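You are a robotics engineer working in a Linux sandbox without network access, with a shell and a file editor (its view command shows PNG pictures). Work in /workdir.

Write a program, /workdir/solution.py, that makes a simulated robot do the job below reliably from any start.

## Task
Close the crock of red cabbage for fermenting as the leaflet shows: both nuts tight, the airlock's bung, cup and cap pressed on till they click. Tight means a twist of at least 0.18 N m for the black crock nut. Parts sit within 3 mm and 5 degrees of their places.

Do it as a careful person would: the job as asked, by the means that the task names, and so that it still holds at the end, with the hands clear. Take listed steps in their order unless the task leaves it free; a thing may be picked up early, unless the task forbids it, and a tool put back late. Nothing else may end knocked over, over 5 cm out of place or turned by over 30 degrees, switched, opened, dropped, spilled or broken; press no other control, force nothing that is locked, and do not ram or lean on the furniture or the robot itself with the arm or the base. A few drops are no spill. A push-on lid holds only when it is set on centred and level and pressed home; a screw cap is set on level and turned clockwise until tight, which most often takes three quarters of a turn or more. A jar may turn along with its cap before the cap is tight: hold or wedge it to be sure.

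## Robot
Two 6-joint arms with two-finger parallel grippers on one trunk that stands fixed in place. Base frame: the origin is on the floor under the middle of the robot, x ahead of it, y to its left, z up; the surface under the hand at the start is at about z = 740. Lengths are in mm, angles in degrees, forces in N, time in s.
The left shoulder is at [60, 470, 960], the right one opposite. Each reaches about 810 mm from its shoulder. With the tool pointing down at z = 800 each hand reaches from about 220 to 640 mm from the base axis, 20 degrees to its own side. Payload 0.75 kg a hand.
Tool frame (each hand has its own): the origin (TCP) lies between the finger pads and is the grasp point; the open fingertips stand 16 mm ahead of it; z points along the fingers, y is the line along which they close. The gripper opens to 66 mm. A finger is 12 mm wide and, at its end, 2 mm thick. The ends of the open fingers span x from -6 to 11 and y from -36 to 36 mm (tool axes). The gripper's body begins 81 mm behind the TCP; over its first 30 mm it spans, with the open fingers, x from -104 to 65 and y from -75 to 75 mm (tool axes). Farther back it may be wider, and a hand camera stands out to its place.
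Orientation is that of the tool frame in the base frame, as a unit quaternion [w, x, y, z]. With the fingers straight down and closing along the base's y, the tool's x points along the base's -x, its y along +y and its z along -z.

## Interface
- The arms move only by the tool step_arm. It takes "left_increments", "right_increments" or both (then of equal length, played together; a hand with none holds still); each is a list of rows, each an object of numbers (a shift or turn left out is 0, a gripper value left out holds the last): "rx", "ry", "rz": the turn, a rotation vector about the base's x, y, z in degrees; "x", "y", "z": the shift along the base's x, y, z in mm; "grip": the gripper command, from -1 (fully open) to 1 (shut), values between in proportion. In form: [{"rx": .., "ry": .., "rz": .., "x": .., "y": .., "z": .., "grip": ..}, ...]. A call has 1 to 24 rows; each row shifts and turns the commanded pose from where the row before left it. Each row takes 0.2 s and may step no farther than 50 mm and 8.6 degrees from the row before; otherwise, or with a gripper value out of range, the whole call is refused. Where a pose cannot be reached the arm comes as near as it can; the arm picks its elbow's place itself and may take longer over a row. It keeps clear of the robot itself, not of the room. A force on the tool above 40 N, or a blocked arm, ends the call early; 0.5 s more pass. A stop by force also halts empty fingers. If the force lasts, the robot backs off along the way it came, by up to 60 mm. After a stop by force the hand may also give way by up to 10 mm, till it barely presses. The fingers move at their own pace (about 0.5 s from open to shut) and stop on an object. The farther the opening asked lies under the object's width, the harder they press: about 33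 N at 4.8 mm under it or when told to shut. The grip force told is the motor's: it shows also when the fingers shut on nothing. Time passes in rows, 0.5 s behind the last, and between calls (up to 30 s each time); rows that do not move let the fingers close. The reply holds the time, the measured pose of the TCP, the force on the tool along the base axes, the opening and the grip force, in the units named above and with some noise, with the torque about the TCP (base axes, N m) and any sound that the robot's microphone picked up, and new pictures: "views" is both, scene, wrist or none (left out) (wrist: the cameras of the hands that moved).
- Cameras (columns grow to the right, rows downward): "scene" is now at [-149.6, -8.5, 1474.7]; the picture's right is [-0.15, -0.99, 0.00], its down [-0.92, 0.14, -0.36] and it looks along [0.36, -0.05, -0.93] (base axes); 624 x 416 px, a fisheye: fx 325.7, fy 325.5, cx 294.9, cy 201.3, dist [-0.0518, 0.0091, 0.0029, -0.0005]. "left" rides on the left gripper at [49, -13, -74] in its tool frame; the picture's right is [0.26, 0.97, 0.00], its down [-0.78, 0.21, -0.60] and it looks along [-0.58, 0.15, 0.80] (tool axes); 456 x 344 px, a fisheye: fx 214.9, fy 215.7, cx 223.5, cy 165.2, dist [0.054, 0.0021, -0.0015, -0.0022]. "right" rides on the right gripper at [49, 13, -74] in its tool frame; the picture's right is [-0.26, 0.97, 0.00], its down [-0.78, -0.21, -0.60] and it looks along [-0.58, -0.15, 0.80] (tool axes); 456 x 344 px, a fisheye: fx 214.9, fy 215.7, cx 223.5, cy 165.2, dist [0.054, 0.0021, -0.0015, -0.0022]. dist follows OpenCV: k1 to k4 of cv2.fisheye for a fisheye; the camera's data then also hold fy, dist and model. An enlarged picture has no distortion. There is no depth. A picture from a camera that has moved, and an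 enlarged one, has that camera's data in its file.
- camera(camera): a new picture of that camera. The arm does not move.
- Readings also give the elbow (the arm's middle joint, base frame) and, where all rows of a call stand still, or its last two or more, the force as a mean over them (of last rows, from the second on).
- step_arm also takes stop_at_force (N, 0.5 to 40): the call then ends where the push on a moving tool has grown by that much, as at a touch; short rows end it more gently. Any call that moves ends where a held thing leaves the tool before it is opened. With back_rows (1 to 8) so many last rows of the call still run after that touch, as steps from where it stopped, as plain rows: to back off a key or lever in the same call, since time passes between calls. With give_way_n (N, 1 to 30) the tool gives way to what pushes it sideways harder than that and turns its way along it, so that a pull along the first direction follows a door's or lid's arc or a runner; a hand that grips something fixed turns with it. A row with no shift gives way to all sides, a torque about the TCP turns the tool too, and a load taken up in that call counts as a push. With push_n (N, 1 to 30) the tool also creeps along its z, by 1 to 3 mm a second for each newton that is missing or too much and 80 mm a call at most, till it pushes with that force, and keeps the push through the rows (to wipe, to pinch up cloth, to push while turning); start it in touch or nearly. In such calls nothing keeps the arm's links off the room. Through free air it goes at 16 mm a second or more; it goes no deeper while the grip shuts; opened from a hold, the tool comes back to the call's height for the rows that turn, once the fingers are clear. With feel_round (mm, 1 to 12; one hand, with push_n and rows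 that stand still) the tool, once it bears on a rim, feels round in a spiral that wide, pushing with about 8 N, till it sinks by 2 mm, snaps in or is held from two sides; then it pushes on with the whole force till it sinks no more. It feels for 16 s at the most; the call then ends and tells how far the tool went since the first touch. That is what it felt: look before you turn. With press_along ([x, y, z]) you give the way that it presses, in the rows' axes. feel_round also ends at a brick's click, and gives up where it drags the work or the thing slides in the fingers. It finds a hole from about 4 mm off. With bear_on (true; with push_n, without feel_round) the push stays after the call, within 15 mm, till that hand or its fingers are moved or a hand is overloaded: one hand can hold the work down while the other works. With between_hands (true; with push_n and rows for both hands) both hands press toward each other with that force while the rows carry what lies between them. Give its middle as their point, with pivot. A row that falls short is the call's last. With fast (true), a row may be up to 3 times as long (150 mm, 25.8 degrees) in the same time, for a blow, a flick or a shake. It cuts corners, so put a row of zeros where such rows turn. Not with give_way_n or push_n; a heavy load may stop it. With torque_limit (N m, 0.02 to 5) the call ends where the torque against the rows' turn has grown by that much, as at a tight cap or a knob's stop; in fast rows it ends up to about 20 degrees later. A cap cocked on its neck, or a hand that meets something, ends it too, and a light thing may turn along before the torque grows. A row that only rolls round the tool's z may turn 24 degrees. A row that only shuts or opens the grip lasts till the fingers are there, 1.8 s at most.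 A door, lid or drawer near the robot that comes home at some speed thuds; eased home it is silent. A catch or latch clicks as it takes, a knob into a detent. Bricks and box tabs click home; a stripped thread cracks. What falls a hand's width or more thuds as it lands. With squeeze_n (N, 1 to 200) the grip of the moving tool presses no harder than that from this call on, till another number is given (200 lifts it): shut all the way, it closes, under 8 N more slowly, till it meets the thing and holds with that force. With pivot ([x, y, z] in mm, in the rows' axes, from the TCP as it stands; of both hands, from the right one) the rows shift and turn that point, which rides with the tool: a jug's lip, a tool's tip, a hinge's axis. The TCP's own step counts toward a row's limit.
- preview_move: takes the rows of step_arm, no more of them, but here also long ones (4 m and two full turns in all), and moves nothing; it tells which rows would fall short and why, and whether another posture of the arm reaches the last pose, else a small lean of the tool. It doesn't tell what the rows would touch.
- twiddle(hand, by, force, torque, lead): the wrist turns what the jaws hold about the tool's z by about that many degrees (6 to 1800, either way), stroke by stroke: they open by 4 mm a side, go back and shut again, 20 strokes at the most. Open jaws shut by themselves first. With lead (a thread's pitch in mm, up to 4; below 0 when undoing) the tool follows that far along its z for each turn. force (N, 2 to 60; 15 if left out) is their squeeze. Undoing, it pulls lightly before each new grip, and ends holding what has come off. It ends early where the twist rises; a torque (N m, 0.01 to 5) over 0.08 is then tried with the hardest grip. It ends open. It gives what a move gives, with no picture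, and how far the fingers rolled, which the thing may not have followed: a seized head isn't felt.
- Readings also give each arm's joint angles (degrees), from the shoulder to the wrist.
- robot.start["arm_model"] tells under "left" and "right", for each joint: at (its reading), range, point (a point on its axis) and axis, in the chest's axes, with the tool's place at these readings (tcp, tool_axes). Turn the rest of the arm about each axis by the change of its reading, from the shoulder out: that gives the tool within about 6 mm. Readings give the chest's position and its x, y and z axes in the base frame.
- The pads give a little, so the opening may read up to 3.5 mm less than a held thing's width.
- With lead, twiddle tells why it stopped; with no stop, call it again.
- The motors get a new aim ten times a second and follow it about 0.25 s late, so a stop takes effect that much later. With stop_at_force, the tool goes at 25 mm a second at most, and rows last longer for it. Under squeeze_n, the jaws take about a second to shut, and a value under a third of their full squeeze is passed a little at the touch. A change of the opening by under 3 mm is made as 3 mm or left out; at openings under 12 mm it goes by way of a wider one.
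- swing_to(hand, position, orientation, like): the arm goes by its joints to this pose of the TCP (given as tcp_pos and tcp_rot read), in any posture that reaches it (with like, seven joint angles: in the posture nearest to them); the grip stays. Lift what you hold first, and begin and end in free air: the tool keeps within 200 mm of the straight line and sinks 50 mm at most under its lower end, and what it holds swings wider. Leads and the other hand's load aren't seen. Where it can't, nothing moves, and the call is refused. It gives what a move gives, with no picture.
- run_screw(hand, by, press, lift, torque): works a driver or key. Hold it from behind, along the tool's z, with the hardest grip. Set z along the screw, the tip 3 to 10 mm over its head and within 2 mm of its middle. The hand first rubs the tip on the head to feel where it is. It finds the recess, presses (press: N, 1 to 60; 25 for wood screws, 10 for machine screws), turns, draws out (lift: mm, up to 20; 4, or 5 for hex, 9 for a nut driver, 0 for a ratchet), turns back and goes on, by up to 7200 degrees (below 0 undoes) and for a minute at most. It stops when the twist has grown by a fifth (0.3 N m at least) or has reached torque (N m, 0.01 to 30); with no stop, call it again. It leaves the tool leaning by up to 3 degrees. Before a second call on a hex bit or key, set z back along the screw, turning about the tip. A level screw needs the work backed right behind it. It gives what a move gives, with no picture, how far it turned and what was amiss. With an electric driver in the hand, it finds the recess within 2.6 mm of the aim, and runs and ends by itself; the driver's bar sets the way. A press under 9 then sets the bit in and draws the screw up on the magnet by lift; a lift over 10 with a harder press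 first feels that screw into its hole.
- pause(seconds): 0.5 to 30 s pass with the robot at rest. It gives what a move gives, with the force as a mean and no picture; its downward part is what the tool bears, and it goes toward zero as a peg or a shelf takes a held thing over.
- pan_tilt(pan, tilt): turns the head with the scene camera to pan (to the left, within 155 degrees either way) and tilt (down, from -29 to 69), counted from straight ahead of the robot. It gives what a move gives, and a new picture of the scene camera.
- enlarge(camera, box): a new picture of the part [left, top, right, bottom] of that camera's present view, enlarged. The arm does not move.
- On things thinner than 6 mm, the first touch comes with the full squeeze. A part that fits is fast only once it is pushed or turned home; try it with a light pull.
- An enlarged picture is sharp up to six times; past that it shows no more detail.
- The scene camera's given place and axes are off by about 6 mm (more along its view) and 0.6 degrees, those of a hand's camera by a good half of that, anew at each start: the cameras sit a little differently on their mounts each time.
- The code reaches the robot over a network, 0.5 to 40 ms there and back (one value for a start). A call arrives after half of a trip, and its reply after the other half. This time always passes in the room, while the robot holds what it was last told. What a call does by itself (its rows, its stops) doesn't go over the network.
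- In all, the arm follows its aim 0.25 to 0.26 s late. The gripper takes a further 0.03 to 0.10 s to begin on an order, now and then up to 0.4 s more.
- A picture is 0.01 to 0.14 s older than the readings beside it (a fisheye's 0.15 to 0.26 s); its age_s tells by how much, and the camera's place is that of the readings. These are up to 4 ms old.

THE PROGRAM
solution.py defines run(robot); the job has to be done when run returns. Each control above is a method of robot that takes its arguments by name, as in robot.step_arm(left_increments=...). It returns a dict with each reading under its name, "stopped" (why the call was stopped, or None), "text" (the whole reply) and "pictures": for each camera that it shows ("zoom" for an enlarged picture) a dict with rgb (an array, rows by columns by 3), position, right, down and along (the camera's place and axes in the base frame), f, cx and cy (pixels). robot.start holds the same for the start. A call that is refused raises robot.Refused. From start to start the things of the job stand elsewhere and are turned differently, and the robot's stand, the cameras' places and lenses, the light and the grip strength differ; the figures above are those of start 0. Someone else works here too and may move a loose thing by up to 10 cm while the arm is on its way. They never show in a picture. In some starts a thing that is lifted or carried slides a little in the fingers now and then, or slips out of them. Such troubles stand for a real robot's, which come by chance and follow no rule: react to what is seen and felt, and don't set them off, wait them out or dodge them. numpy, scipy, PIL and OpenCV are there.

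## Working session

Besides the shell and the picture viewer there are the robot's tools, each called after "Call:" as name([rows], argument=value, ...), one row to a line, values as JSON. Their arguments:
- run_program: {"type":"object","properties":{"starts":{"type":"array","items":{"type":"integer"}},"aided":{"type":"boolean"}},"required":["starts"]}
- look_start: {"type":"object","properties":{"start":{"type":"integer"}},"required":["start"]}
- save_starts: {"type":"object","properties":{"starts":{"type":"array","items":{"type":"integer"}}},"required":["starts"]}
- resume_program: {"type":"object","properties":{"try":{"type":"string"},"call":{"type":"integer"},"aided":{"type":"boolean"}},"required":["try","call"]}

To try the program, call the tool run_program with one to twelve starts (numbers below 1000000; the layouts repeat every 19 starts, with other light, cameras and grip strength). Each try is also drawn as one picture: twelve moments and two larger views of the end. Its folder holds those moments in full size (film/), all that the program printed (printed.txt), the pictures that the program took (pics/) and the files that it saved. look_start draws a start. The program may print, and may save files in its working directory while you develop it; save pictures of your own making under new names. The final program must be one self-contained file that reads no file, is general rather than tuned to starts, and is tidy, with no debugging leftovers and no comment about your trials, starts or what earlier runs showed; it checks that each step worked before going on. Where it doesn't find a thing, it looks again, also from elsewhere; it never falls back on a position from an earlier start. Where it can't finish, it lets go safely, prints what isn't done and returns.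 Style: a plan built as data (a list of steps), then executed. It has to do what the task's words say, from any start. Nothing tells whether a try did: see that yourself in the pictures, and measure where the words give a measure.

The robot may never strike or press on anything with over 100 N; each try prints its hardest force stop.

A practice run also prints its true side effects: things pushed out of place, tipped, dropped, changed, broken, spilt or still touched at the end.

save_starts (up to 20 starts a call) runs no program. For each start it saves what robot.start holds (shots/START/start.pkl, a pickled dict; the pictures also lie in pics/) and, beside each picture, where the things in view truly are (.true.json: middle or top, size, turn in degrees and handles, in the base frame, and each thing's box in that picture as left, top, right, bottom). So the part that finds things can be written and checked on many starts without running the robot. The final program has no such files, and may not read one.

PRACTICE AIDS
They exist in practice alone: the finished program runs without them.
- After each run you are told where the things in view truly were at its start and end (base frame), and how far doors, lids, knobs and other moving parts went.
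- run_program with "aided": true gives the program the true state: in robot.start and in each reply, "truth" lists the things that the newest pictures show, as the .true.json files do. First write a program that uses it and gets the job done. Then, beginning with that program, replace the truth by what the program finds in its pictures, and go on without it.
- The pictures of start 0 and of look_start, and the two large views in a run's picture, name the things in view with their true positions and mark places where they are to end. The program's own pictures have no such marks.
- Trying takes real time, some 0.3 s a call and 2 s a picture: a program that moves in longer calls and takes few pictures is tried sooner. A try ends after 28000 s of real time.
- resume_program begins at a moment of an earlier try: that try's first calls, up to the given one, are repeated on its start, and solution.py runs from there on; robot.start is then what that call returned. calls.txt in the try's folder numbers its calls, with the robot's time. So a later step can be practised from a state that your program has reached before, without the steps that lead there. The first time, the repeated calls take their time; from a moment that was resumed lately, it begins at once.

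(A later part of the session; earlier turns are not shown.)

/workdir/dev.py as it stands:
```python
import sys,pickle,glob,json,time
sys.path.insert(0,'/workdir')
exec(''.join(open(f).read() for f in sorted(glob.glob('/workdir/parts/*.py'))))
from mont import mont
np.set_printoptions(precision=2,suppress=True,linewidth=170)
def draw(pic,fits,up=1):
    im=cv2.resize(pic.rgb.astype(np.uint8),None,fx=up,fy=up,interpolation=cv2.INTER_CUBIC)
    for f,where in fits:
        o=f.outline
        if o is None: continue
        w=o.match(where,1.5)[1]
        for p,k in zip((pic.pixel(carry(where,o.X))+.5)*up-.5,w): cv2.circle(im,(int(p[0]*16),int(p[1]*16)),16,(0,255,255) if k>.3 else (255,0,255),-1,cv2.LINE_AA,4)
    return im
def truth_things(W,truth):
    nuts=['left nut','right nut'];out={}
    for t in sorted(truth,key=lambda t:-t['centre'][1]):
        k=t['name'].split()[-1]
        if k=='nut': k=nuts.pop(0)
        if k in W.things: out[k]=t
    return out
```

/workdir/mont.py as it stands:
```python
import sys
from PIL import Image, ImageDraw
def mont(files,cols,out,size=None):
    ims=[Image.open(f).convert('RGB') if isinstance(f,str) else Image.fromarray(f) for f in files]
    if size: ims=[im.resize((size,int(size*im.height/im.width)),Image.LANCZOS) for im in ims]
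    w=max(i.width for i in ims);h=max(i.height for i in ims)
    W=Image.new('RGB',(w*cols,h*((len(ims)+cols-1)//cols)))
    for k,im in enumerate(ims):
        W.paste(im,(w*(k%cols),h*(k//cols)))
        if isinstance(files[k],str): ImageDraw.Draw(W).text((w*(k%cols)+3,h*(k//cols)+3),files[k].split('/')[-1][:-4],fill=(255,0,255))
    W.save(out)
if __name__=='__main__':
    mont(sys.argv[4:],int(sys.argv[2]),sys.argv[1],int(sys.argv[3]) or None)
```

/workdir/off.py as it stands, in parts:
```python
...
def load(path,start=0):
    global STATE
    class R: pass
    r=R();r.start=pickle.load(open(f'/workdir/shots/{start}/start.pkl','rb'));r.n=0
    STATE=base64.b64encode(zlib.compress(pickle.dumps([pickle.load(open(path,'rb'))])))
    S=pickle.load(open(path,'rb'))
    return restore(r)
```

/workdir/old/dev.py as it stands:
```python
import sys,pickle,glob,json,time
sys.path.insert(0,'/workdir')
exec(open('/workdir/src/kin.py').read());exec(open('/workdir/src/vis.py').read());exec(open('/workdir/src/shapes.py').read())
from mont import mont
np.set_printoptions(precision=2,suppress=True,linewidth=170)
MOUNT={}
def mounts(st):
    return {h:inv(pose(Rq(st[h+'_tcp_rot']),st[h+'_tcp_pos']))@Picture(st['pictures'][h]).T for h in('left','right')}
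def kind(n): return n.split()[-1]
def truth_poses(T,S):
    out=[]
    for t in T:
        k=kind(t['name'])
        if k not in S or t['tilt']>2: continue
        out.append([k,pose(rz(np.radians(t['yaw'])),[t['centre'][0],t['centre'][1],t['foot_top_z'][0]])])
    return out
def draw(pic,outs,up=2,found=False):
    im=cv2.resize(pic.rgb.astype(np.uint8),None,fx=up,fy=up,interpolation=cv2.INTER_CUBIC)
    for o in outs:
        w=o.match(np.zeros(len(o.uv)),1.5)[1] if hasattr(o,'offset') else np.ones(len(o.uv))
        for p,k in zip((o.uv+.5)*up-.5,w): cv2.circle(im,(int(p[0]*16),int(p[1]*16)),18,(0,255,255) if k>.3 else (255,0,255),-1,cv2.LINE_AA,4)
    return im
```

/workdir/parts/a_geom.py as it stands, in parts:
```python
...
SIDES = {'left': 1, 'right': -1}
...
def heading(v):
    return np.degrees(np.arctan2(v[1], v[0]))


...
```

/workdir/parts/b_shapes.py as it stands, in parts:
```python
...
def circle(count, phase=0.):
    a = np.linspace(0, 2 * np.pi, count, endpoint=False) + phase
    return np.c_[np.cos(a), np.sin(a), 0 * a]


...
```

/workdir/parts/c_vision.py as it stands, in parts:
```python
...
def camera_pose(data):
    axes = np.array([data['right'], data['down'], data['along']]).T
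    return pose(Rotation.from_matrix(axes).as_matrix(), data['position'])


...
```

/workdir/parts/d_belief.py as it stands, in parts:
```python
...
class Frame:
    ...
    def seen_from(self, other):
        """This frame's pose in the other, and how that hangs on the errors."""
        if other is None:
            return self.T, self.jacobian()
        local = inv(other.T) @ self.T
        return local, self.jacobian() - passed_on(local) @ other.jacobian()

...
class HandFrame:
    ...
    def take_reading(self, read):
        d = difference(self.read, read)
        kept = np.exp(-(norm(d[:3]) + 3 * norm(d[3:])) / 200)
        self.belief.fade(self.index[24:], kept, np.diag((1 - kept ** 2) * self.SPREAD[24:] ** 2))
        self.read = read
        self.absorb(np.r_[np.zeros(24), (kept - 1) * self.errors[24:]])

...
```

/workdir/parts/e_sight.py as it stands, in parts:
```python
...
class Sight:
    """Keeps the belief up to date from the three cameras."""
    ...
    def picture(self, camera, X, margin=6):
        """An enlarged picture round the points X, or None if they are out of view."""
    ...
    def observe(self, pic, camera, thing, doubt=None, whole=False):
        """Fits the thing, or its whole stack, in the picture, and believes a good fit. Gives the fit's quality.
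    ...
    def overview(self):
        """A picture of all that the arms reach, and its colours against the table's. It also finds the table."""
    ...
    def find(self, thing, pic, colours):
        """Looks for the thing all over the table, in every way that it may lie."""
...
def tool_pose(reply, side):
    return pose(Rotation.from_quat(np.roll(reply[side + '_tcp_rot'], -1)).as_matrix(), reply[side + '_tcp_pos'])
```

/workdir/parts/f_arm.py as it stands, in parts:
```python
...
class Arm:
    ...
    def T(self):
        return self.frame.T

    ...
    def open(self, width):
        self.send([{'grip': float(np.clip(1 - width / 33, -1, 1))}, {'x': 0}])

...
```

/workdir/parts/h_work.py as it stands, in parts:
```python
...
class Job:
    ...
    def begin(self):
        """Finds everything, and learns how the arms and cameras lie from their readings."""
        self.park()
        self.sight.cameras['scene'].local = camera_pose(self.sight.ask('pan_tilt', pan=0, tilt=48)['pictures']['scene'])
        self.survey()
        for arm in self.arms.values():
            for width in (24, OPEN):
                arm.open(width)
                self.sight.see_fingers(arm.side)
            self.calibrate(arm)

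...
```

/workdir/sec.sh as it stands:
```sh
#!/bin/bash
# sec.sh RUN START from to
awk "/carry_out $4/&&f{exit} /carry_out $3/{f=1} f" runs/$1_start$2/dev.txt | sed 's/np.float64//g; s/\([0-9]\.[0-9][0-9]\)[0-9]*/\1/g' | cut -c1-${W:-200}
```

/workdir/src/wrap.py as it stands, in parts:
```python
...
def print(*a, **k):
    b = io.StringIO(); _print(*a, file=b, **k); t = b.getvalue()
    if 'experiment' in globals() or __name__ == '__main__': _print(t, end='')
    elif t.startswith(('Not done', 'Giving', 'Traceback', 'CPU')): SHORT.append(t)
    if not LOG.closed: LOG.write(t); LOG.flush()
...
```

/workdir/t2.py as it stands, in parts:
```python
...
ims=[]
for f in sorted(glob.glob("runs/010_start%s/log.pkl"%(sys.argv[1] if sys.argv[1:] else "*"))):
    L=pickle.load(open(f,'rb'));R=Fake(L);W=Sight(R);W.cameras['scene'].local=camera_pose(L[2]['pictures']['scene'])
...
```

View /workdir/tmp/m.png

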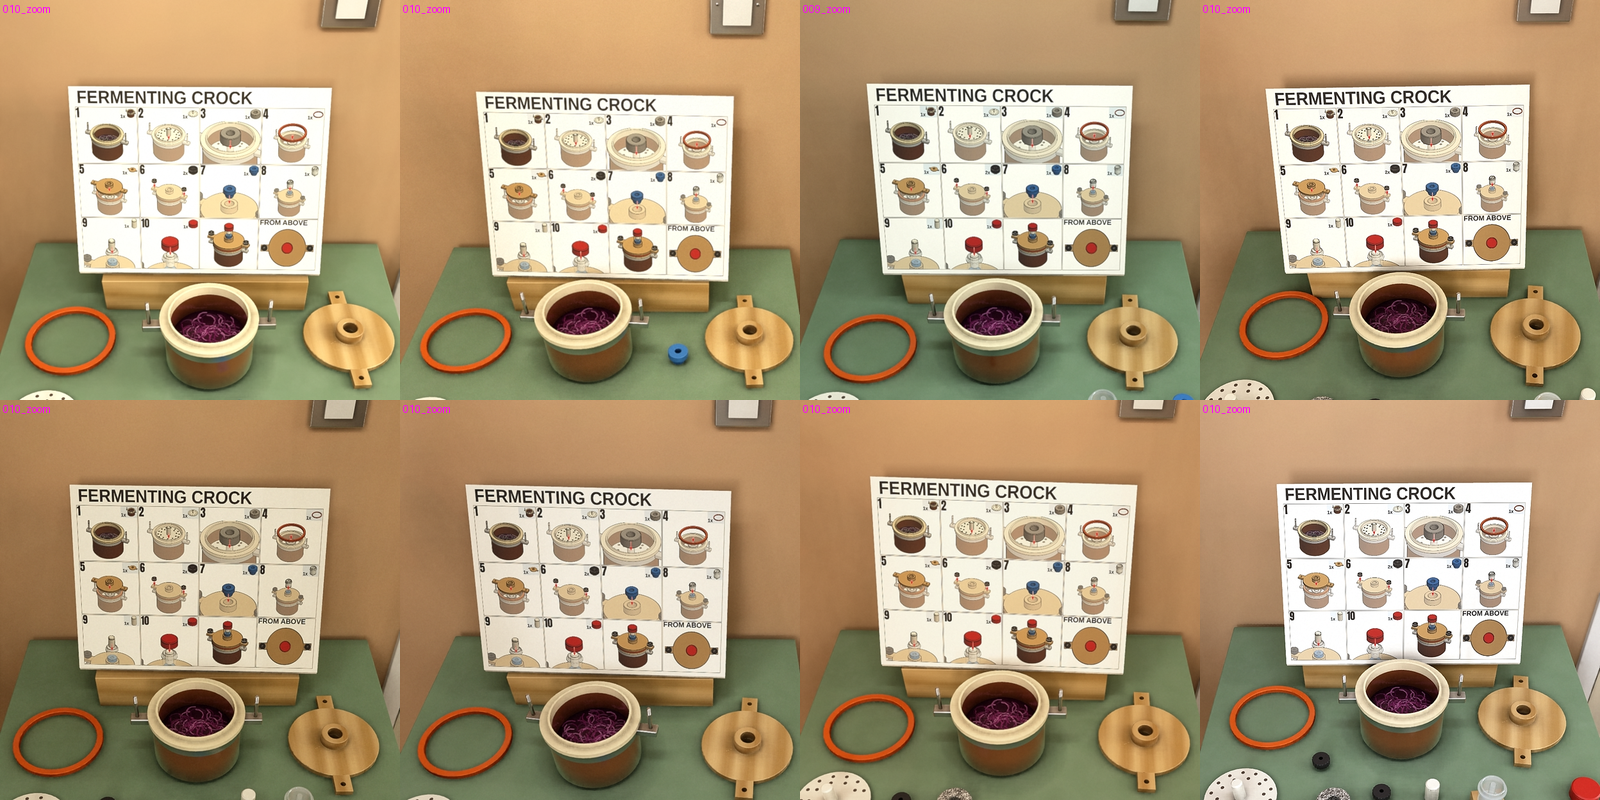

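```bash
cd /workdir && cat > replay.py <<'EOF'
from dev import *
from PIL import Image
def pic_of(d,name):
    j=json.load(open(f'{d}/pics/{name}.json'));j['rgb']=np.array(Image.open(f'{d}/pics/{name}.png').convert('RGB'));return j
class Replay:
    """answers enlarge with the recorded zoom whose box is most alike, among calls lo..hi"""
    def __init__(s,d,lo=0,hi=32):
        s.d=d;s.L=L=pickle.load(open(d+'/log.pkl','rb'));s.lo,s.hi=lo,hi
        s.start=dict(L[0][3]);s.start['pictures']={c:pic_of(d,'000_'+c) for c in('left','right','scene')}
        s.files=sorted(glob.glob(d+'/pics/*_zoom.png'),key=lambda f:int(f.split('/')[-1].split('_')[0]));s.zooms=[l for l in L if l[1]=='enlarge']
        s.pan=[l for l in L if l[1]=='pan_tilt'][0]
    def enlarge(s,camera,box):
        k=min((k for k,l in enumerate(s.zooms) if s.lo<=l[0]<=s.hi and l[2]['camera']==camera),key=lambda k:norm(np.subtract(s.zooms[k][2]['box'],box)))
        return {'pictures':{'zoom':pic_of(s.d,s.files[k].split('/')[-1][:-4])}}
def opened(d):
    R=Replay(d);W=Sight(R)
    for h in SIDES: W.hands[h].take_reading(tool_pose(R.pan[3],h))
    W.cameras['scene'].local=camera_pose(pic_of(d,R.files[0].split('/')[-1][:-4]))
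    return R,W,truth_things(W,R.pan[3]['truth'])
EOF
cat > tmp/y1.py <<'EOF'
from replay import *
ims=[]
for d in sorted(glob.glob('runs/03[57]_*')):
    R,W,TT=opened(d);pic,col=W.overview()
    for k in('leaflet','crock'): W.find(W.things[k],pic,col)
    th=W.things['crock'];e=(heading(th.T[:2,0])-TT['crock']['yaw']+90)%180-90
    z=W.picture('scene',np.r_[circle(8), [[0, 0, 0.7], [0, 0, -0.7]]] * (th.radius + 12)+th.centre+[0,0,36]);q=W.observe(z,'scene',th)
    print(d[5:],'%.1f %.2f'%(e,q),end='; ',flush=True)
    ims.append(cv2.resize(draw(z,[(W.last_fit,th.seen_from(W.cameras['scene'])[0])])[130:500,20:604],(400,253)))
cv2.imwrite('tmp/m.png',np.vstack([np.hstack(ims[i:i+4]) for i in range(8,16,4)])[...,::-1])
EOF
./py tmp/y1.py
```

```text
035_start0 -0.4 0.74; 035_start1 -0.1 0.71; 035_start11 0.5 0.79; 035_start4 0.6 0.70; 035_start6 0.5 0.80; 035_start7 0.2 0.80; 035_start8 -1.0 0.78; 035_start9 74.7 0.73; 037_start0 -0.5 0.74; 037_start10 -0.5 0.80; 037_start12 0.2 0.67; 037_start2 -0.1 0.73; 037_start4 0.5 0.70; 037_start6 0.5 0.81; 037_start7 0.2 0.79; 037_start9 0.0 0.75; 
```

View /workdir/tmp/m.png

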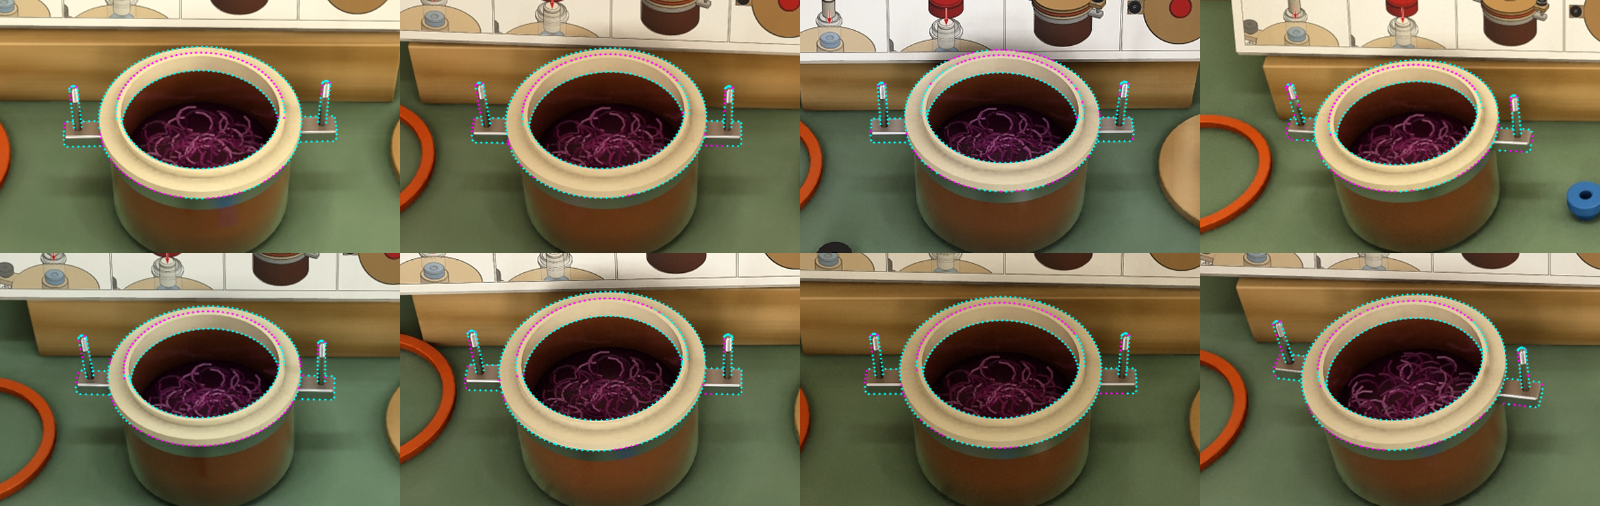

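```bash
cd /workdir && ./sec.sh 037 9 lid zzz | head -90
```

```text
>> 273 carry_out lid
>> 273 survey 
   v0276 scene lea:0.89(8.0,0.1) cro:0.70(2.0,0.1) lid:0.78(1.8,0.0) cap:0.85(1.6,0.0) bun:0.50(1.9,0.1) lef:0.87(0.9,0.1) rig:0.89(0.8,0.0) flo:0.76(0.5,0.1) cup:0.75(0.7,0.0) hol:0.85(0.4,0.0)
   vs truth: crock [1, 0, 0] t0/0; press [2, 0, 0] t0/0; weight [2, -1, 0] t0/0; gasket [2, -1, 1] t0/0; lid [1, -2, 0] t0/0; float [2, -2, 0] t0/0; nut [1, -1, 0] t0/0; nut [1, -1, 0] t0/0; bung [1, 
>> 276 pick left lid
   v0282 left lid:0.87(1.9,0.2)
   v0285 left lid:0.84(0.6,0.1)
   v0292 left lid:0.80(0.4,0.0)
gripped lid 45.3 33.0
   v0296 left lid:0.73(0.9,1.0)
   vs truth: lid [1, -1, 0] t1/1 @[490.0, -67.0, 797.0] [782.0, 813.0]
>> 300 check left lid
offset [ 1.26  0.08 63.62 -0.03 -0.48  0.15]
   v0301 scene lid:0.61(1.1,0.2) cro:0.47(0.5,0.1)
   v0302 left lid:0.77(0.1,0.1)
   v0303 left cro:0.00
   vs truth: crock [1, 0, 0] t0/0 @[469.0, 182.0, 806.0] [740.0, 873.0]; lid [1, 0, 0] t0/1 @[470.0, 182.0, 927.0] [912.0, 942.0]
>> 304 check left lid
offset [ 0.13 -0.2  39.17 -0.04  0.14 -0.35]
   v0305 scene lid:0.37 cro:0.43(0.3,0.1)
   v0306 left lid:0.82(0.1,0.0)
   v0307 left cro:0.00
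   vs truth: crock [1, 0, 0] t0/0 @[469.0, 182.0, 806.0] [740.0, 873.0]; lid [1, 0, -1] t0/0 @[469.0, 182.0, 903.0] [888.0, 917.0]
>> 311 check left lid
offset [ 0.36 -0.8  30.78 -0.59 -0.31  0.22]
   v0312 scene lid:0.23 cro:0.42
   v0313 left lid:0.82(0.1,0.0)
   v0314 left cro:0.00
   vs truth: crock [1, 0, 0] t0/0 @[469.0, 182.0, 806.0] [740.0, 873.0]; lid [1, -1, 0] t1/1 @[469.0, 182.0, 894.0] [879.0, 910.0]
Trouble: the crock is not where it was
>> 314 recover 
>> 316 survey 
   v0320 scene lea:0.89(7.5,0.1) cro:0.71(3.0,0.1) cap:0.84(1.8,0.0) bun:0.56(2.4,0.0) lef:0.87(0.8,0.1) rig:0.89(0.6,0.0) flo:0.71(0.7,0.1) cup:0.74(0.8,0.0) hol:0.82(0.4,0.0)
   vs truth: crock [1, 0, 0] t0/0; press [2, 0, 0] t0/0; weight [2, 0, 0] t0/0; gasket [2, 0, 1] t0/0; lid [2, 1, 0] t56/57; float [2, -2, 0] t0/0; nut [1, -1, 0] t0/0; nut [1, -1, 0] t0/0; bung [1, -
>> 323 check left lid
offset [ 0.35  0.95 62.59 -0.39  0.03  0.35]
   v0324 scene lid:0.56(0.4,0.1) cro:0.48(0.6,0.1)
   v0325 left lid:0.80(0.1,0.0)
   v0326 left cro:0.00
   vs truth: crock [1, 0, 0] t0/0 @[469.0, 182.0, 806.0] [740.0, 873.0]; lid [1, 0, 0] t0/0 @[469.0, 183.0, 926.0] [911.0, 941.0]
>> 327 check left lid
offset [-0.04 -0.89 42.65 -0.39  0.18  0.07]
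   v0328 scene lid:0.36 cro:0.44(0.5,0.1)
   v0329 left lid:0.82(0.1,0.0)
   v0330 left cro:0.00
   vs truth: crock [1, 0, 0] t0/0 @[469.0, 182.0, 806.0] [740.0, 873.0]; lid [1, -1, 0] t1/0 @[469.0, 182.0, 906.0] [891.0, 921.0]
>> 334 check left lid
offset [-0.74  0.27 30.45  0.35  0.33 -0.06]
   v0335 scene lid:0.21 cro:0.44(0.3,0.0)
   v0336 left lid:0.82(0.1,0.0)
   v0337 left cro:0.00
   vs truth: crock [1, 0, 0] t0/0 @[469.0, 182.0, 806.0] [740.0, 873.0]; lid [1, -1, 0] t1/1 @[468.0, 183.0, 894.0] [879.0, 909.0]
>> 360 check left lid
offset [ 2.7   0.43 -0.13  0.55 -0.24 -7.4 ]
   v0361 scene lid:0.83(0.9,0.1) cro:0.61(1.5,7.5)
   v0362 left lid:0.79(0.2,0.4)
   v0363 left cro:0.20
   vs truth: crock [-1, -1, 0] t0/0 @[469.0, 182.0, 806.0] [740.0, 873.0]; lid [1, 0, 0] t0/0 @[470.0, 182.0, 863.0] [849.0, 877.0]
>> 363 leave left lid
   v0366 left lid:0.81(1.2,0.7)
laid lid [  0.94  -2.77 110.06  -0.    -0.13  -7.35] [(0.80), (0.85)]
   v0368 left lid:0.85(0.6,0.3)
   vs truth: crock [-1, -2, 0] t0/0 @[469.0, 182.0, 806.0] [740.0, 873.0]; lid [1, 0, 1] t0/0 @[470.0, 182.0, 863.0] [849.0, 877.0]
>> 368 carry_out left nut
>> 368 survey 
   v0372 scene lea:0.90(7.0,0.1) cro:0.63(4.2,0.1) cap:0.84(1.8,0.0) bun:0.54(2.3,0.0) lef:0.87(0.8,0.1) rig:0.89(0.5,0.0) flo:0.70(0.6,0.1) cup:0.75(0.8,0.0) hol:0.82(0.4,0.0)
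   vs truth: crock [-1, -2, 0] t0/0; press [-1, -2, 0] t0/0; weight [0, -2, 0] t0/0; gasket [1, -2, 1] t0/0; lid [1, -1, 0] t0/0; float [2, -2, 0] t0/0; nut [1, -1, 0] t0/0; nut [1, -1, 0] t0/0; bung 
>> 372 pick left left nut
   v0377 left lef:0.45(1.0,0.7)
   v0380 left lef:0.58(1.5,0.4)
   v0390 left lef:0.54(1.8,0.4)
gripped left nut 28.5 32.8
   v0393 left lef:0.71(0.9,0.8)
   vs truth: nut [1, -1, 0] t0/0 @[302.0, -36.0, 788.0] [779.0, 797.0]
>> 397 check left left nut
offset [-0.7   0.23 55.27 -0.4  -0.34 -0.17]
   v0398 scene lef:0.00 cro:0.57(0.8,0.2)
   v0399 left lef:0.66(0.1,0.2)
   v0400 left cro:0.41
   vs truth: crock [-1, -2, 0] t0/0 @[469.0, 182.0, 806.0] [740.0, 873.0]; nut [2, -1, 0] t1/1 @[466.0, 277.0, 923.0] [914.0, 933.0]
>> 401 check left left nut
offset [-2.64  1.47 31.36  0.03  0.39  0.44]
   v0402 scene lef:0.00 cro:0.56(0.6,0.0)
   v0403 left lef:0.64(0.1,0.1)
   v0404 left cro:0.45(1.3,0.3)
   vs truth: crock [0, -1, 0] t0/0 @[469.0, 182.0, 806.0] [740.0, 873.0]; nut [2, -1, 1] t1/1 @[465.0, 278.0, 898.0] [889.0, 908.0]
>> 412 check left left nut
offset [ 0.1  -0.52 20.91 -0.06 -0.22  0.02]
   v0413 scene lef:0.00 cro:0.57(0.2,0.0)
   v0414 left lef:0.65(0.0,0.0)
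```

```bash
cd /workdir && ./sec.sh 037 9 lid zzz | sed -n '91,150p' | grep -v '^   vs truth: crock.*press'; d=runs/037_start9; python3 mont.py tmp/m.png 4 400 $d/v0312* $d/v0361* $d/v0377* $d/v0390* $d/v0402* $d/v0404* $d/v0414* $d/v0415*
```

```text
   v0415 left cro:0.44(0.6,0.1)
   vs truth: crock [-1, -1, 0] t0/0 @[469.0, 182.0, 806.0] [740.0, 873.0]; nut [2, 0, 0] t0/1 @[467.0, 276.0, 888.0] [879.0, 897.0]
>> 430 check left left nut
offset [ 1.05  0.26  8.06 -0.52 -1.18 -0.13]
   v0431 scene lef:0.00 cro:0.56(0.1,0.0)
   v0432 left lef:0.51(0.3,1.0)
   v0433 left cro:0.47(0.5,0.1)
   vs truth: crock [0, -1, -1] t0/0 @[469.0, 182.0, 806.0] [740.0, 873.0]; nut [2, -1, 0] t1/3 @[468.0, 277.0, 875.0] [865.0, 885.0]
>> 433 leave left left nut
   [434 step_arm] heard: thud
   [435 step_arm] heard: thud, thud
   v0436 left lef:0.08
laid left nut [ 95.6   -0.58 127.21  -1.23  -0.43 -79.83] [(0.07), (0.03)]
   v0438 left lef:0.03
   v0441 scene lef:0.12
   vs truth: crock [0, -1, -1] t0/0 @[469.0, 182.0, 806.0] [740.0, 873.0]
>> 442 survey 
   v0443 scene lea:0.90(7.0,0.1) cro:0.52(3.9,0.2) cap:0.85(1.6,0.0) bun:0.53(1.8,0.1) rig:0.89(0.6,0.0) flo:0.76(0.5,0.1) cup:0.75(0.8,0.0) hol:0.85(0.5,0.0)
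winder left 0 75
Trouble: the left nut is not where it was
>> 448 recover 
   v0448 left cro:0.45(1.3,0.4) lef:0.09
>> 451 survey 
   v0455 scene lea:0.90(6.8,0.1) cro:0.53(3.2,0.0) cap:0.85(1.5,0.0) bun:0.51(1.8,0.0) rig:0.89(0.7,0.0) flo:0.77(0.4,0.1) cup:0.75(0.9,0.0) hol:0.85(0.4,0.0)
winder left 0 75
Trouble: the left nut is not where it was
>> 460 recover 
   v0460 left cro:0.45(0.8,0.1) lef:0.08
>> 463 survey 
   v0467 scene lea:0.90(6.6,0.1) cro:0.52(3.2,0.0) cap:0.85(1.6,0.0) bun:0.51(1.8,0.0) rig:0.88(0.7,0.0) flo:0.77(0.4,0.1) cup:0.75(0.9,0.0) hol:0.85(0.4,0.0)
winder left 0 75
Trouble: the left nut is not where it was
>> 472 recover 
   v0472 left cro:0.42 lef:0.06
>> 475 survey 
   v0479 scene lea:0.90(6.4,0.0) cro:0.53(3.3,0.1) cap:0.85(1.6,0.0) bun:0.50(1.9,0.0) rig:0.88(0.7,0.0) flo:0.77(0.4,0.1) cup:0.75(1.1,0.0) hol:0.85(0.4,0.0)
winder left 0 75
Trouble: the left nut is not where it was
>> 484 recover 
   v0484 left cro:0.43(0.9,0.1) lef:0.09
>> 487 survey 
   v0491 scene lea:0.90(6.2,0.0) cro:0.53(3.4,0.0) cap:0.85(1.6,0.0) bun:0.53(1.9,0.0) rig:0.88(0.6,0.0) flo:0.77(0.5,0.1) cup:0.75(1.0,0.0) hol:0.85(0.4,0.0)
winder left 0 75
Trouble: the left nut is not where it was
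>> 496 recover 
   v0496 left cro:0.42(0.6,0.1) lef:0.08
>> 499 survey 
   v0503 scene lea:0.90(6.0,0.0) cro:0.53(3.4,0.0) cap:0.84(1.6,0.0) bun:0.51(1.9,0.0) rig:0.88(0.8,0.0) flo:0.77(0.5,0.1) cup:0.75(0.9,0.0) hol:0.85(0.4,0.0)
winder left 0 75
Trouble: the left nut is not where it was
>> 508 recover 
   v0508 left cro:0.44(0.7,0.1) lef:0.08
>> 511 survey 
   v0515 scene lea:0.90(5.9,0.0) cro:0.53(3.4,0.0) cap:0.85(1.6,0.0) bun:0.50(1.9,0.0) rig:0.88(0.5,0.0) flo:0.76(0.3,0.1) cup:0.75(1.0,0.0) hol:0.85(0.4,0.0)
```

View /workdir/tmp/m.png

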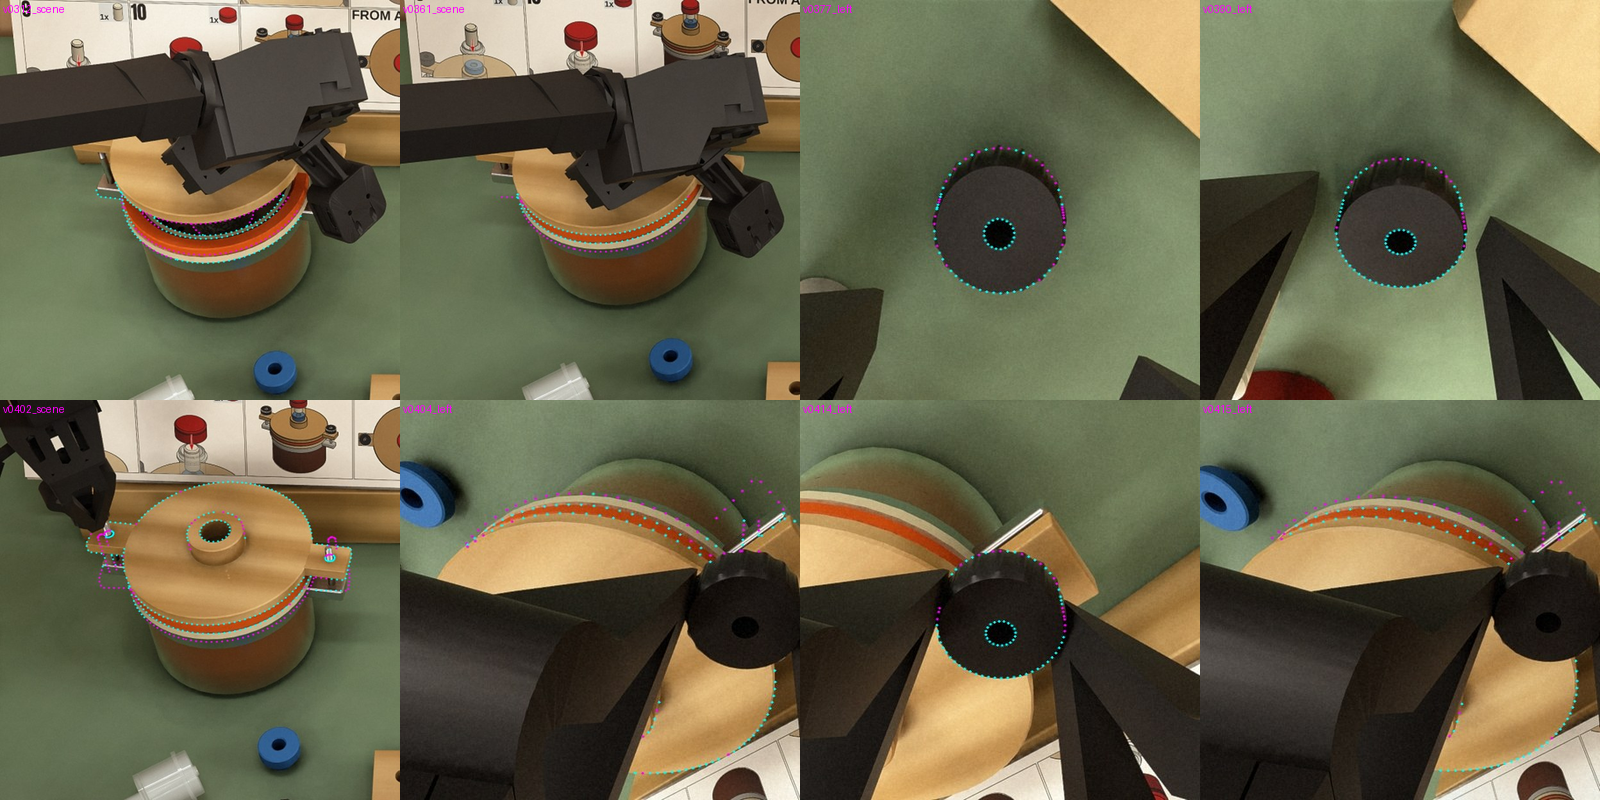

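```bash
cd /workdir && W=170 ./sec.sh 037 2 lid zzz | grep -v '^   vs truth: crock.*press' | grep -v 'stroke\|left cro:.*lef:' | sed -n '1,100p'
```

```text
>> 283 carry_out lid
>> 283 survey 
   v0287 scene lea:0.89(9.2,0.1) cro:0.70(2.1,0.2) lid:0.75(2.1,0.0) cap:0.83(1.8,0.0) bun:0.66(2.3,0.0) lef:0.84(1.1,0.1) rig:0.87(1.1,0.1) flo:0.68(0.9,0.1) cup:0.60(1.
>> 287 pick right lid
   v0292 right lid:0.85(2.1,0.7)
   v0295 right lid:0.90(0.3,0.1)
   v0301 right lid:0.92(0.5,0.1)
gripped lid 45.4 32.8
   v0304 right lid:0.84(0.3,0.2)
   vs truth: lid [-3, -2, 0] t1/1 @[612.0, -84.0, 787.0] [771.0, 804.0]
>> 304 set_down right
   v0320 right lid:0.89(1.9,1.4)
laid lid [537.46 -61.33 739.66  -0.01   0.3   29.35] [(0.88), (0.85)]
   v0322 right lid:0.85(0.3,0.2)
>> 322 survey 
   v0326 scene lea:0.89(8.9,0.1) cro:0.70(2.1,0.0) lid:0.74(1.2,0.1) cap:0.82(1.9,0.0) bun:0.70(1.6,0.0) lef:0.86(0.9,0.0) rig:0.87(1.3,0.0) flo:0.72(0.9,0.1) cup:0.68(1.
>> 326 pick left lid
   v0331 left lid:0.86(1.8,0.2)
   v0334 left lid:0.81(0.4,0.1)
   v0341 left lid:0.65(1.0,0.3)
gripped lid 45.4 33.1
   v0346 left lid:0.58(1.1,0.8)
   vs truth: lid [-4, -1, 0] t0/0 @[539.0, -57.0, 787.0] [772.0, 801.0]
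>> 349 check left lid
offset [-0.34  1.21 68.54 -0.39 -0.02  0.44]
   v0350 scene lid:0.78(1.6,0.3) cro:0.58(1.7,0.0)
   v0351 left lid:0.50(0.3,0.2)
   v0352 left cro:0.00
   vs truth: crock [-4, -1, 0] t0/0 @[581.0, 195.0, 806.0] [740.0, 873.0]; lid [-3, -1, 0] t0/0 @[580.0, 196.0, 932.0] [917.0, 946.0]
>> 353 check left lid
offset [-0.46 -0.11 48.12 -0.37 -0.14  0.18]
   v0354 scene lid:0.58(0.7,0.1) cro:0.50(0.3,0.1)
   v0355 left lid:0.50(0.1,0.1)
   v0356 left cro:0.00
   vs truth: crock [-4, -1, 0] t0/0 @[581.0, 195.0, 806.0] [740.0, 873.0]; lid [-3, -1, 0] t0/0 @[580.0, 195.0, 911.0] [897.0, 926.0]
>> 362 check left lid
offset [-0.99 -1.1  30.87 -0.01 -0.29 -0.39]
   v0363 scene lid:0.39 cro:0.47(0.9,0.1)
   v0364 left lid:0.60(0.1,0.0)
   v0365 left cro:0.33
   vs truth: crock [-4, -1, 0] t0/0 @[581.0, 195.0, 806.0] [740.0, 873.0]; lid [-4, -1, 0] t0/0 @[580.0, 194.0, 894.0] [879.0, 909.0]
>> 389 check left lid
offset [ 0.9  -0.45 -0.4  -0.21 -0.23 -1.39]
   v0390 scene lid:0.81(1.7,0.7) cro:0.51(2.1,1.1)
   v0391 left lid:0.51(0.2,0.5)
   v0392 left cro:0.39
   vs truth: crock [-4, -1, 0] t0/0 @[581.0, 195.0, 806.0] [740.0, 873.0]; lid [-4, -1, 0] t0/0 @[581.0, 195.0, 863.0] [849.0, 877.0]
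>> 392 leave left lid
   v0395 left lid:0.68(0.9,1.0)
laid lid [ -0.74  -1.15 108.92   0.69   0.14  -1.54] [(0.67), (0.69)]
   v0397 left lid:0.70(0.5,0.2)
   vs truth: crock [-5, -1, 0] t0/0 @[581.0, 195.0, 806.0] [740.0, 873.0]; lid [-4, -2, 0] t1/0 @[581.0, 195.0, 863.0] [849.0, 877.0]
>> 397 carry_out left nut
>> 397 survey 
   v0401 scene lea:0.90(8.5,0.0) cro:0.61(2.4,0.3) cap:0.82(1.9,0.0) bun:0.76(1.8,0.0) lef:0.84(0.9,0.0) rig:0.88(1.2,0.0) flo:0.73(1.0,0.1) cup:0.60(1.8,0.0) hol:0.81(0.
>> 401 pick left left nut
   v0406 left lef:0.52(2.5,0.6)
   v0409 left lef:0.57(0.4,0.3)
   v0414 left lef:0.63(1.5,0.3)
gripped left nut 28.1 33.0
   v0419 left lef:0.71(1.7,0.2)
   vs truth: nut [-3, -1, 1] t1/1 @[432.0, 137.0, 788.0] [779.0, 797.0]
>> 421 check left left nut
offset [-0.65 -0.26 52.64 -0.16  0.06 -0.24]
   v0422 scene lef:0.68(0.9,0.1) cro:0.61(1.6,0.2)
   v0423 left lef:0.60(0.2,0.1)
   v0424 left cro:0.50(0.7,0.5)
   vs truth: crock [-5, 0, 0] t0/0 @[581.0, 195.0, 806.0] [740.0, 873.0]; nut [-4, 0, 0] t0/0 @[584.0, 290.0, 920.0] [911.0, 929.0]
>> 425 check left left nut
offset [ 0.44 -0.44 34.9  -0.07  0.07 -0.09]
   v0426 scene lef:0.00 cro:0.61(2.2,0.1)
   v0427 left lef:0.64(0.3,0.1)
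   v0428 left cro:0.50(0.6,0.2)
   vs truth: crock [-5, 0, 0] t0/0 @[581.0, 195.0, 806.0] [740.0, 873.0]; nut [-3, 0, 0] t0/0 @[585.0, 290.0, 902.0] [893.0, 911.0]
>> 433 check left left nut
offset [-1.06  0.43 20.94 -0.04  0.07  0.05]
   v0434 scene lef:0.63(0.7,0.1) cro:0.60(1.9,0.0)
   v0435 left lef:0.66(0.2,0.0)
   v0436 left cro:0.51(0.2,0.1)
   vs truth: crock [-4, 0, 0] t0/0 @[581.0, 195.0, 806.0] [740.0, 873.0]; nut [-3, -1, 0] t0/0 @[583.0, 291.0, 888.0] [879.0, 897.0]
>> 454 check left left nut
offset [ 0.38 -0.22  6.5  -0.11 -0.29  0.01]
   v0455 scene lef:0.00 cro:0.58(1.0,0.6)
   v0456 left lef:0.65(0.1,0.2)
   v0457 left cro:0.50(0.8,0.1)
   vs truth: crock [-3, -1, 0] t0/0 @[580.0, 196.0, 806.0] [740.0, 873.0]; nut [-4, -1, 0] t0/0 @[585.0, 291.0, 874.0] [865.0, 883.0]
>> 457 leave left left nut
   v0460 left lef:0.58(0.9,0.7)
laid left nut [  94.72   -0.73  125.91    0.78    0.04 -100.02] [(0.57), (0.56)]
   v0462 left lef:0.56(0.5,0.9)
   vs truth: crock [-4, -1, 0] t0/0 @[580.0, 196.0, 806.0] [740.0, 873.0]; nut [-4, -1, 0] t1/0 @[585.0, 291.0, 874.0] [865.0, 883.0]
>> 462 survey 
   v0466 scene lea:0.90(8.3,0.0) cro:0.66(2.5,0.4) cap:0.82(1.8,0.0) bun:0.75(1.9,0.0) rig:0.88(1.3,0.0) flo:0.72(1.0,0.1) cup:0.60(1.7,0.0) hol:0.81(0.4,0.0)
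winder left 3 75
>> 649 carry_out right nut
>> 649 survey 
   v0654 scene lea:0.90(7.9,0.0) cro:0.50(1.1,2.1) cap:0.83(1.9,0.0) bun:0.74(1.8,0.0) rig:0.88(1.2,0.0) flo:0.74(1.0,0.1) cup:0.60(2.0,0.0) hol:0.80(0.4,0.0)
>> 654 pick left right nut
   v0659 left rig:0.65(0.9,0.1)
   v0662 left rig:0.75(1.2,0.2)
```

```bash
cd /workdir && W=150 ./sec.sh 037 2 left right | grep 'stroke\|left cro:.*lef:\|scene' | tail -42 | head -42; W=170 ./sec.sh 037 2 right zzz | grep -v '^   vs truth: crock.*press' | sed -n '8,24p'; d=runs/037_start2; ls $d | grep '^v06[4-9]'
```

```text
   v0401 scene lea:0.90(8.5,0.0) cro:0.61(2.4,0.3) cap:0.82(1.9,0.0) bun:0.76(1.8,0.0) lef:0.84(0.9,0.0) rig:0.88(1.2,0.0) flo:0.73(1.0,0.1) cup:0.60(
   v0422 scene lef:0.68(0.9,0.1) cro:0.61(1.6,0.2)
   v0426 scene lef:0.00 cro:0.61(2.2,0.1)
   v0434 scene lef:0.63(0.7,0.1) cro:0.60(1.9,0.0)
   v0455 scene lef:0.00 cro:0.58(1.0,0.6)
   v0466 scene lea:0.90(8.3,0.0) cro:0.66(2.5,0.4) cap:0.82(1.8,0.0) bun:0.75(1.9,0.0) rig:0.88(1.3,0.0) flo:0.72(1.0,0.1) cup:0.60(1.7,0.0) hol:0.81(
   v0471 left cro:0.49(1.7,0.8) lef:0.57(0.8,0.1)
   v0478 left cro:0.49(0.8,0.1) lef:0.58(0.7,0.3)
  stroke 487 gap 6.8 drift [ 0.4 -0.2] [0.0, 0.03, 0.03, 0.03] 28.3
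   v0491 left cro:0.48(1.5,0.9) lef:0.63(0.4,0.5)
  stroke 500 gap 6.4 drift [ 0.9 -0.6] [0.03, 0.05, 0.05, 0.04] 28.3
   v0504 left cro:0.53(2.6,0.9) lef:0.61(0.5,0.1)
  stroke 509 gap 6.1 drift [1.7 0.1] [-0.01, 0.06, 0.03, 0.01] 28.3
   v0513 left cro:0.48(1.9,0.7) lef:0.61(0.5,0.2)
  stroke 518 gap 5.7 drift [2.2 0.6] [0.05, 0.04, 0.02, 0.0] 28.3
   v0522 left cro:0.49(0.8,0.7) lef:0.60(0.1,0.1)
  stroke 532 gap 5.3 drift [1.5 0. ] [-0.01, 0.03, 0.01, 0.09] 28.3
   v0536 left cro:0.49(2.0,0.5) lef:0.63(0.5,0.3)
  stroke 542 gap 4.9 drift [2.8 0.9] [0.05, 0.02, 0.02, 0.04] 28.3
   v0546 left cro:0.50(0.9,0.7) lef:0.61(0.5,0.2)
  stroke 551 gap 4.5 drift [2.5 1.2] [0.02, 0.02, 0.04, 0.08] 28.3
   v0555 left cro:0.48(3.8,1.1) lef:0.63(0.6,0.2)
  stroke 560 gap 4.2 drift [2.3 1.1] [0.07, 0.02, 0.03, 0.04] 28.3
   v0564 left cro:0.53(0.5,1.4) lef:0.60(0.3,0.1)
  stroke 571 gap 3.8 drift [1.4 0.9] [0.03, 0.04, 0.04, 0.07] 28.3
   v0575 left cro:0.48(0.5,0.5) lef:0.62(0.7,0.3)
  stroke 580 gap 3.4 drift [2.1 1. ] [0.05, 0.02, 0.05, 0.05] 28.3
   v0584 left cro:0.52(2.7,0.5) lef:0.62(0.3,0.1)
  stroke 590 gap 3.0 drift [1.2 1.4] [0.05, 0.05, 0.02, 0.09] 28.3
   v0594 left cro:0.50(0.9,0.8) lef:0.63(0.4,0.3)
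  stroke 600 gap 2.6 drift [0.9 1.6] [0.07, 0.09, 0.12, 0.02] 28.3
   v0604 left cro:0.51(0.9,0.4) lef:0.59(0.4,0.1)
  stroke 614 gap 2.2 drift [1.9 1.6] [0.03, 0.01, 0.04, 0.08] 28.3
   v0618 left cro:0.48(1.2,0.6) lef:0.63(0.8,0.4)
  stroke 625 gap 1.7 drift [1.2 1.7] [0.07, 0.02, 0.03, 0.03] 28.3
   v0629 left cro:0.47(0.5,0.2) lef:0.60(0.6,0.3)
  stroke 636 gap 1.3 drift [0.8 1.2] [0.05, 0.05, 0.05, 0.07] 28.3
   v0640 left cro:0.43(1.5,0.4) lef:0.59(0.8,0.3)
  stroke 648 gap 0.9 drift [0.9 2. ] [0.08, 0.09, 0.06, 0.08] 28.3
gripped right nut 28.3 33.2
   v0672 left rig:0.51(0.3,0.6)
   vs truth: nut [-3, -1, 0] t0/0 @[363.0, 172.0, 794.0] [785.0, 803.0]
>> 675 check left right nut
offset [-2.94  2.48 49.88  0.1   0.72  0.18]
   v0676 scene rig:0.00 cro:0.29
   v0677 left rig:0.55(0.2,0.5)
   v0678 left cro:0.26
   vs truth: crock [0, -1, -1] t0/0 @[581.0, 199.0, 806.0] [740.0, 873.0]; nut [-3, -1, 0] t1/1 @[584.0, 107.0, 917.0] [907.0, 926.0]
Trouble: the crock is not where it was
>> 678 recover 
>> 680 survey 
   v0684 scene lea:0.90(7.6,0.0) cro:0.51(1.5,0.2) cap:0.82(1.9,0.0) bun:0.69(1.5,0.0) flo:0.73(0.9,0.1) cup:0.60(2.1,0.0) hol:0.81(0.4,0.0)
>> 687 check left right nut
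offset [-3.15  0.89 48.59 -0.32 -0.05 -0.02]
   v0688 scene rig:0.00 cro:0.31
   v0689 left rig:0.60(3.3,0.7)
v0640_left.jpg
v0654_scene.jpg
v0659_left.jpg
v0662_left.jpg
v0669_left.jpg
v0672_left.jpg
v0676_scene.jpg
v0677_left.jpg
v0678_left.jpg
v0684_scene.jpg
v0688_scene.jpg
v0689_left.jpg
v0690_left.jpg
```

```bash
cd /workdir && d=runs/037_start2; python3 mont.py tmp/m.png 4 400 $d/v0471* $d/v0555* $d/v0640* $d/v0676* $d/v0678* $d/v0688* ; ./py - <<'EOF'
import pickle
L=pickle.load(open('runs/037_start2/log.pkl','rb'));last=None
for n,name,k,r in L:
    if 440<n<700:
        t={x['name'].split()[-1]:x for x in r.get('truth') or [] if x['centre'][2]>800}
        if 'lid' in t and 'crock' in t:
            s=(t['lid']['centre'],t['lid']['tilt'],t['lid']['yaw'],t['crock']['centre'],t['crock']['yaw'],t.get('nut',{}).get('centre'),t.get('gasket',{}).get('centre'))
            if s[:2]!=last: print(n,s)
            last=s[:2]
EOF
```

```text
441 ([581.0, 195.0, 863.0], 0, 86.0, [581.0, 195.0, 806.0], -94.0, [585.0, 291.0, 885.0], [580.0, 195.0, 844.0])
451 ([580.0, 196.0, 863.0], 0, 87.0, [580.0, 196.0, 806.0], -93.0, [585.0, 291.0, 874.0], [580.0, 196.0, 844.0])
483 ([581.0, 196.0, 863.0], 0, 87.0, [581.0, 196.0, 806.0], -93.0, [586.0, 291.0, 874.0], [580.0, 196.0, 844.0])
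514 ([581.0, 197.0, 863.0], 0, 87.0, [581.0, 197.0, 806.0], -93.0, [586.0, 291.0, 873.0], [580.0, 197.0, 844.0])
530 ([582.0, 197.0, 863.0], 0, 86.0, [582.0, 197.0, 806.0], -93.0, [588.0, 292.0, 872.0], [581.0, 197.0, 844.0])
542 ([581.0, 197.0, 863.0], 0, 87.0, [581.0, 197.0, 806.0], -93.0, [586.0, 292.0, 871.0], [581.0, 197.0, 844.0])
576 ([581.0, 198.0, 863.0], 0, 87.0, [581.0, 197.0, 806.0], -93.0, [585.0, 292.0, 870.0], [580.0, 198.0, 844.0])
632 ([581.0, 199.0, 863.0], 0, 88.0, [581.0, 198.0, 806.0], -92.0, [584.0, 293.0, 868.0], [580.0, 199.0, 844.0])
635 ([581.0, 199.0, 864.0], 1, 88.0, [581.0, 198.0, 806.0], -92.0, [584.0, 293.0, 868.0], [580.0, 199.0, 845.0])
645 ([581.0, 199.0, 865.0], 2, 89.0, [581.0, 198.0, 806.0], -92.0, [584.0, 293.0, 867.0], [580.0, 199.0, 845.0])
646 ([581.0, 199.0, 866.0], 2, 89.0, [581.0, 198.0, 806.0], -92.0, [584.0, 293.0, 867.0], [580.0, 199.0, 845.0])
647 ([581.0, 200.0, 866.0], 3, 89.0, [581.0, 199.0, 806.0], -92.0, [585.0, 293.0, 867.0], [580.0, 199.0, 845.0])
648 ([582.0, 200.0, 867.0], 3, 88.0, [581.0, 199.0, 806.0], -92.0, [585.0, 294.0, 867.0], [580.0, 199.0, 845.0])
```

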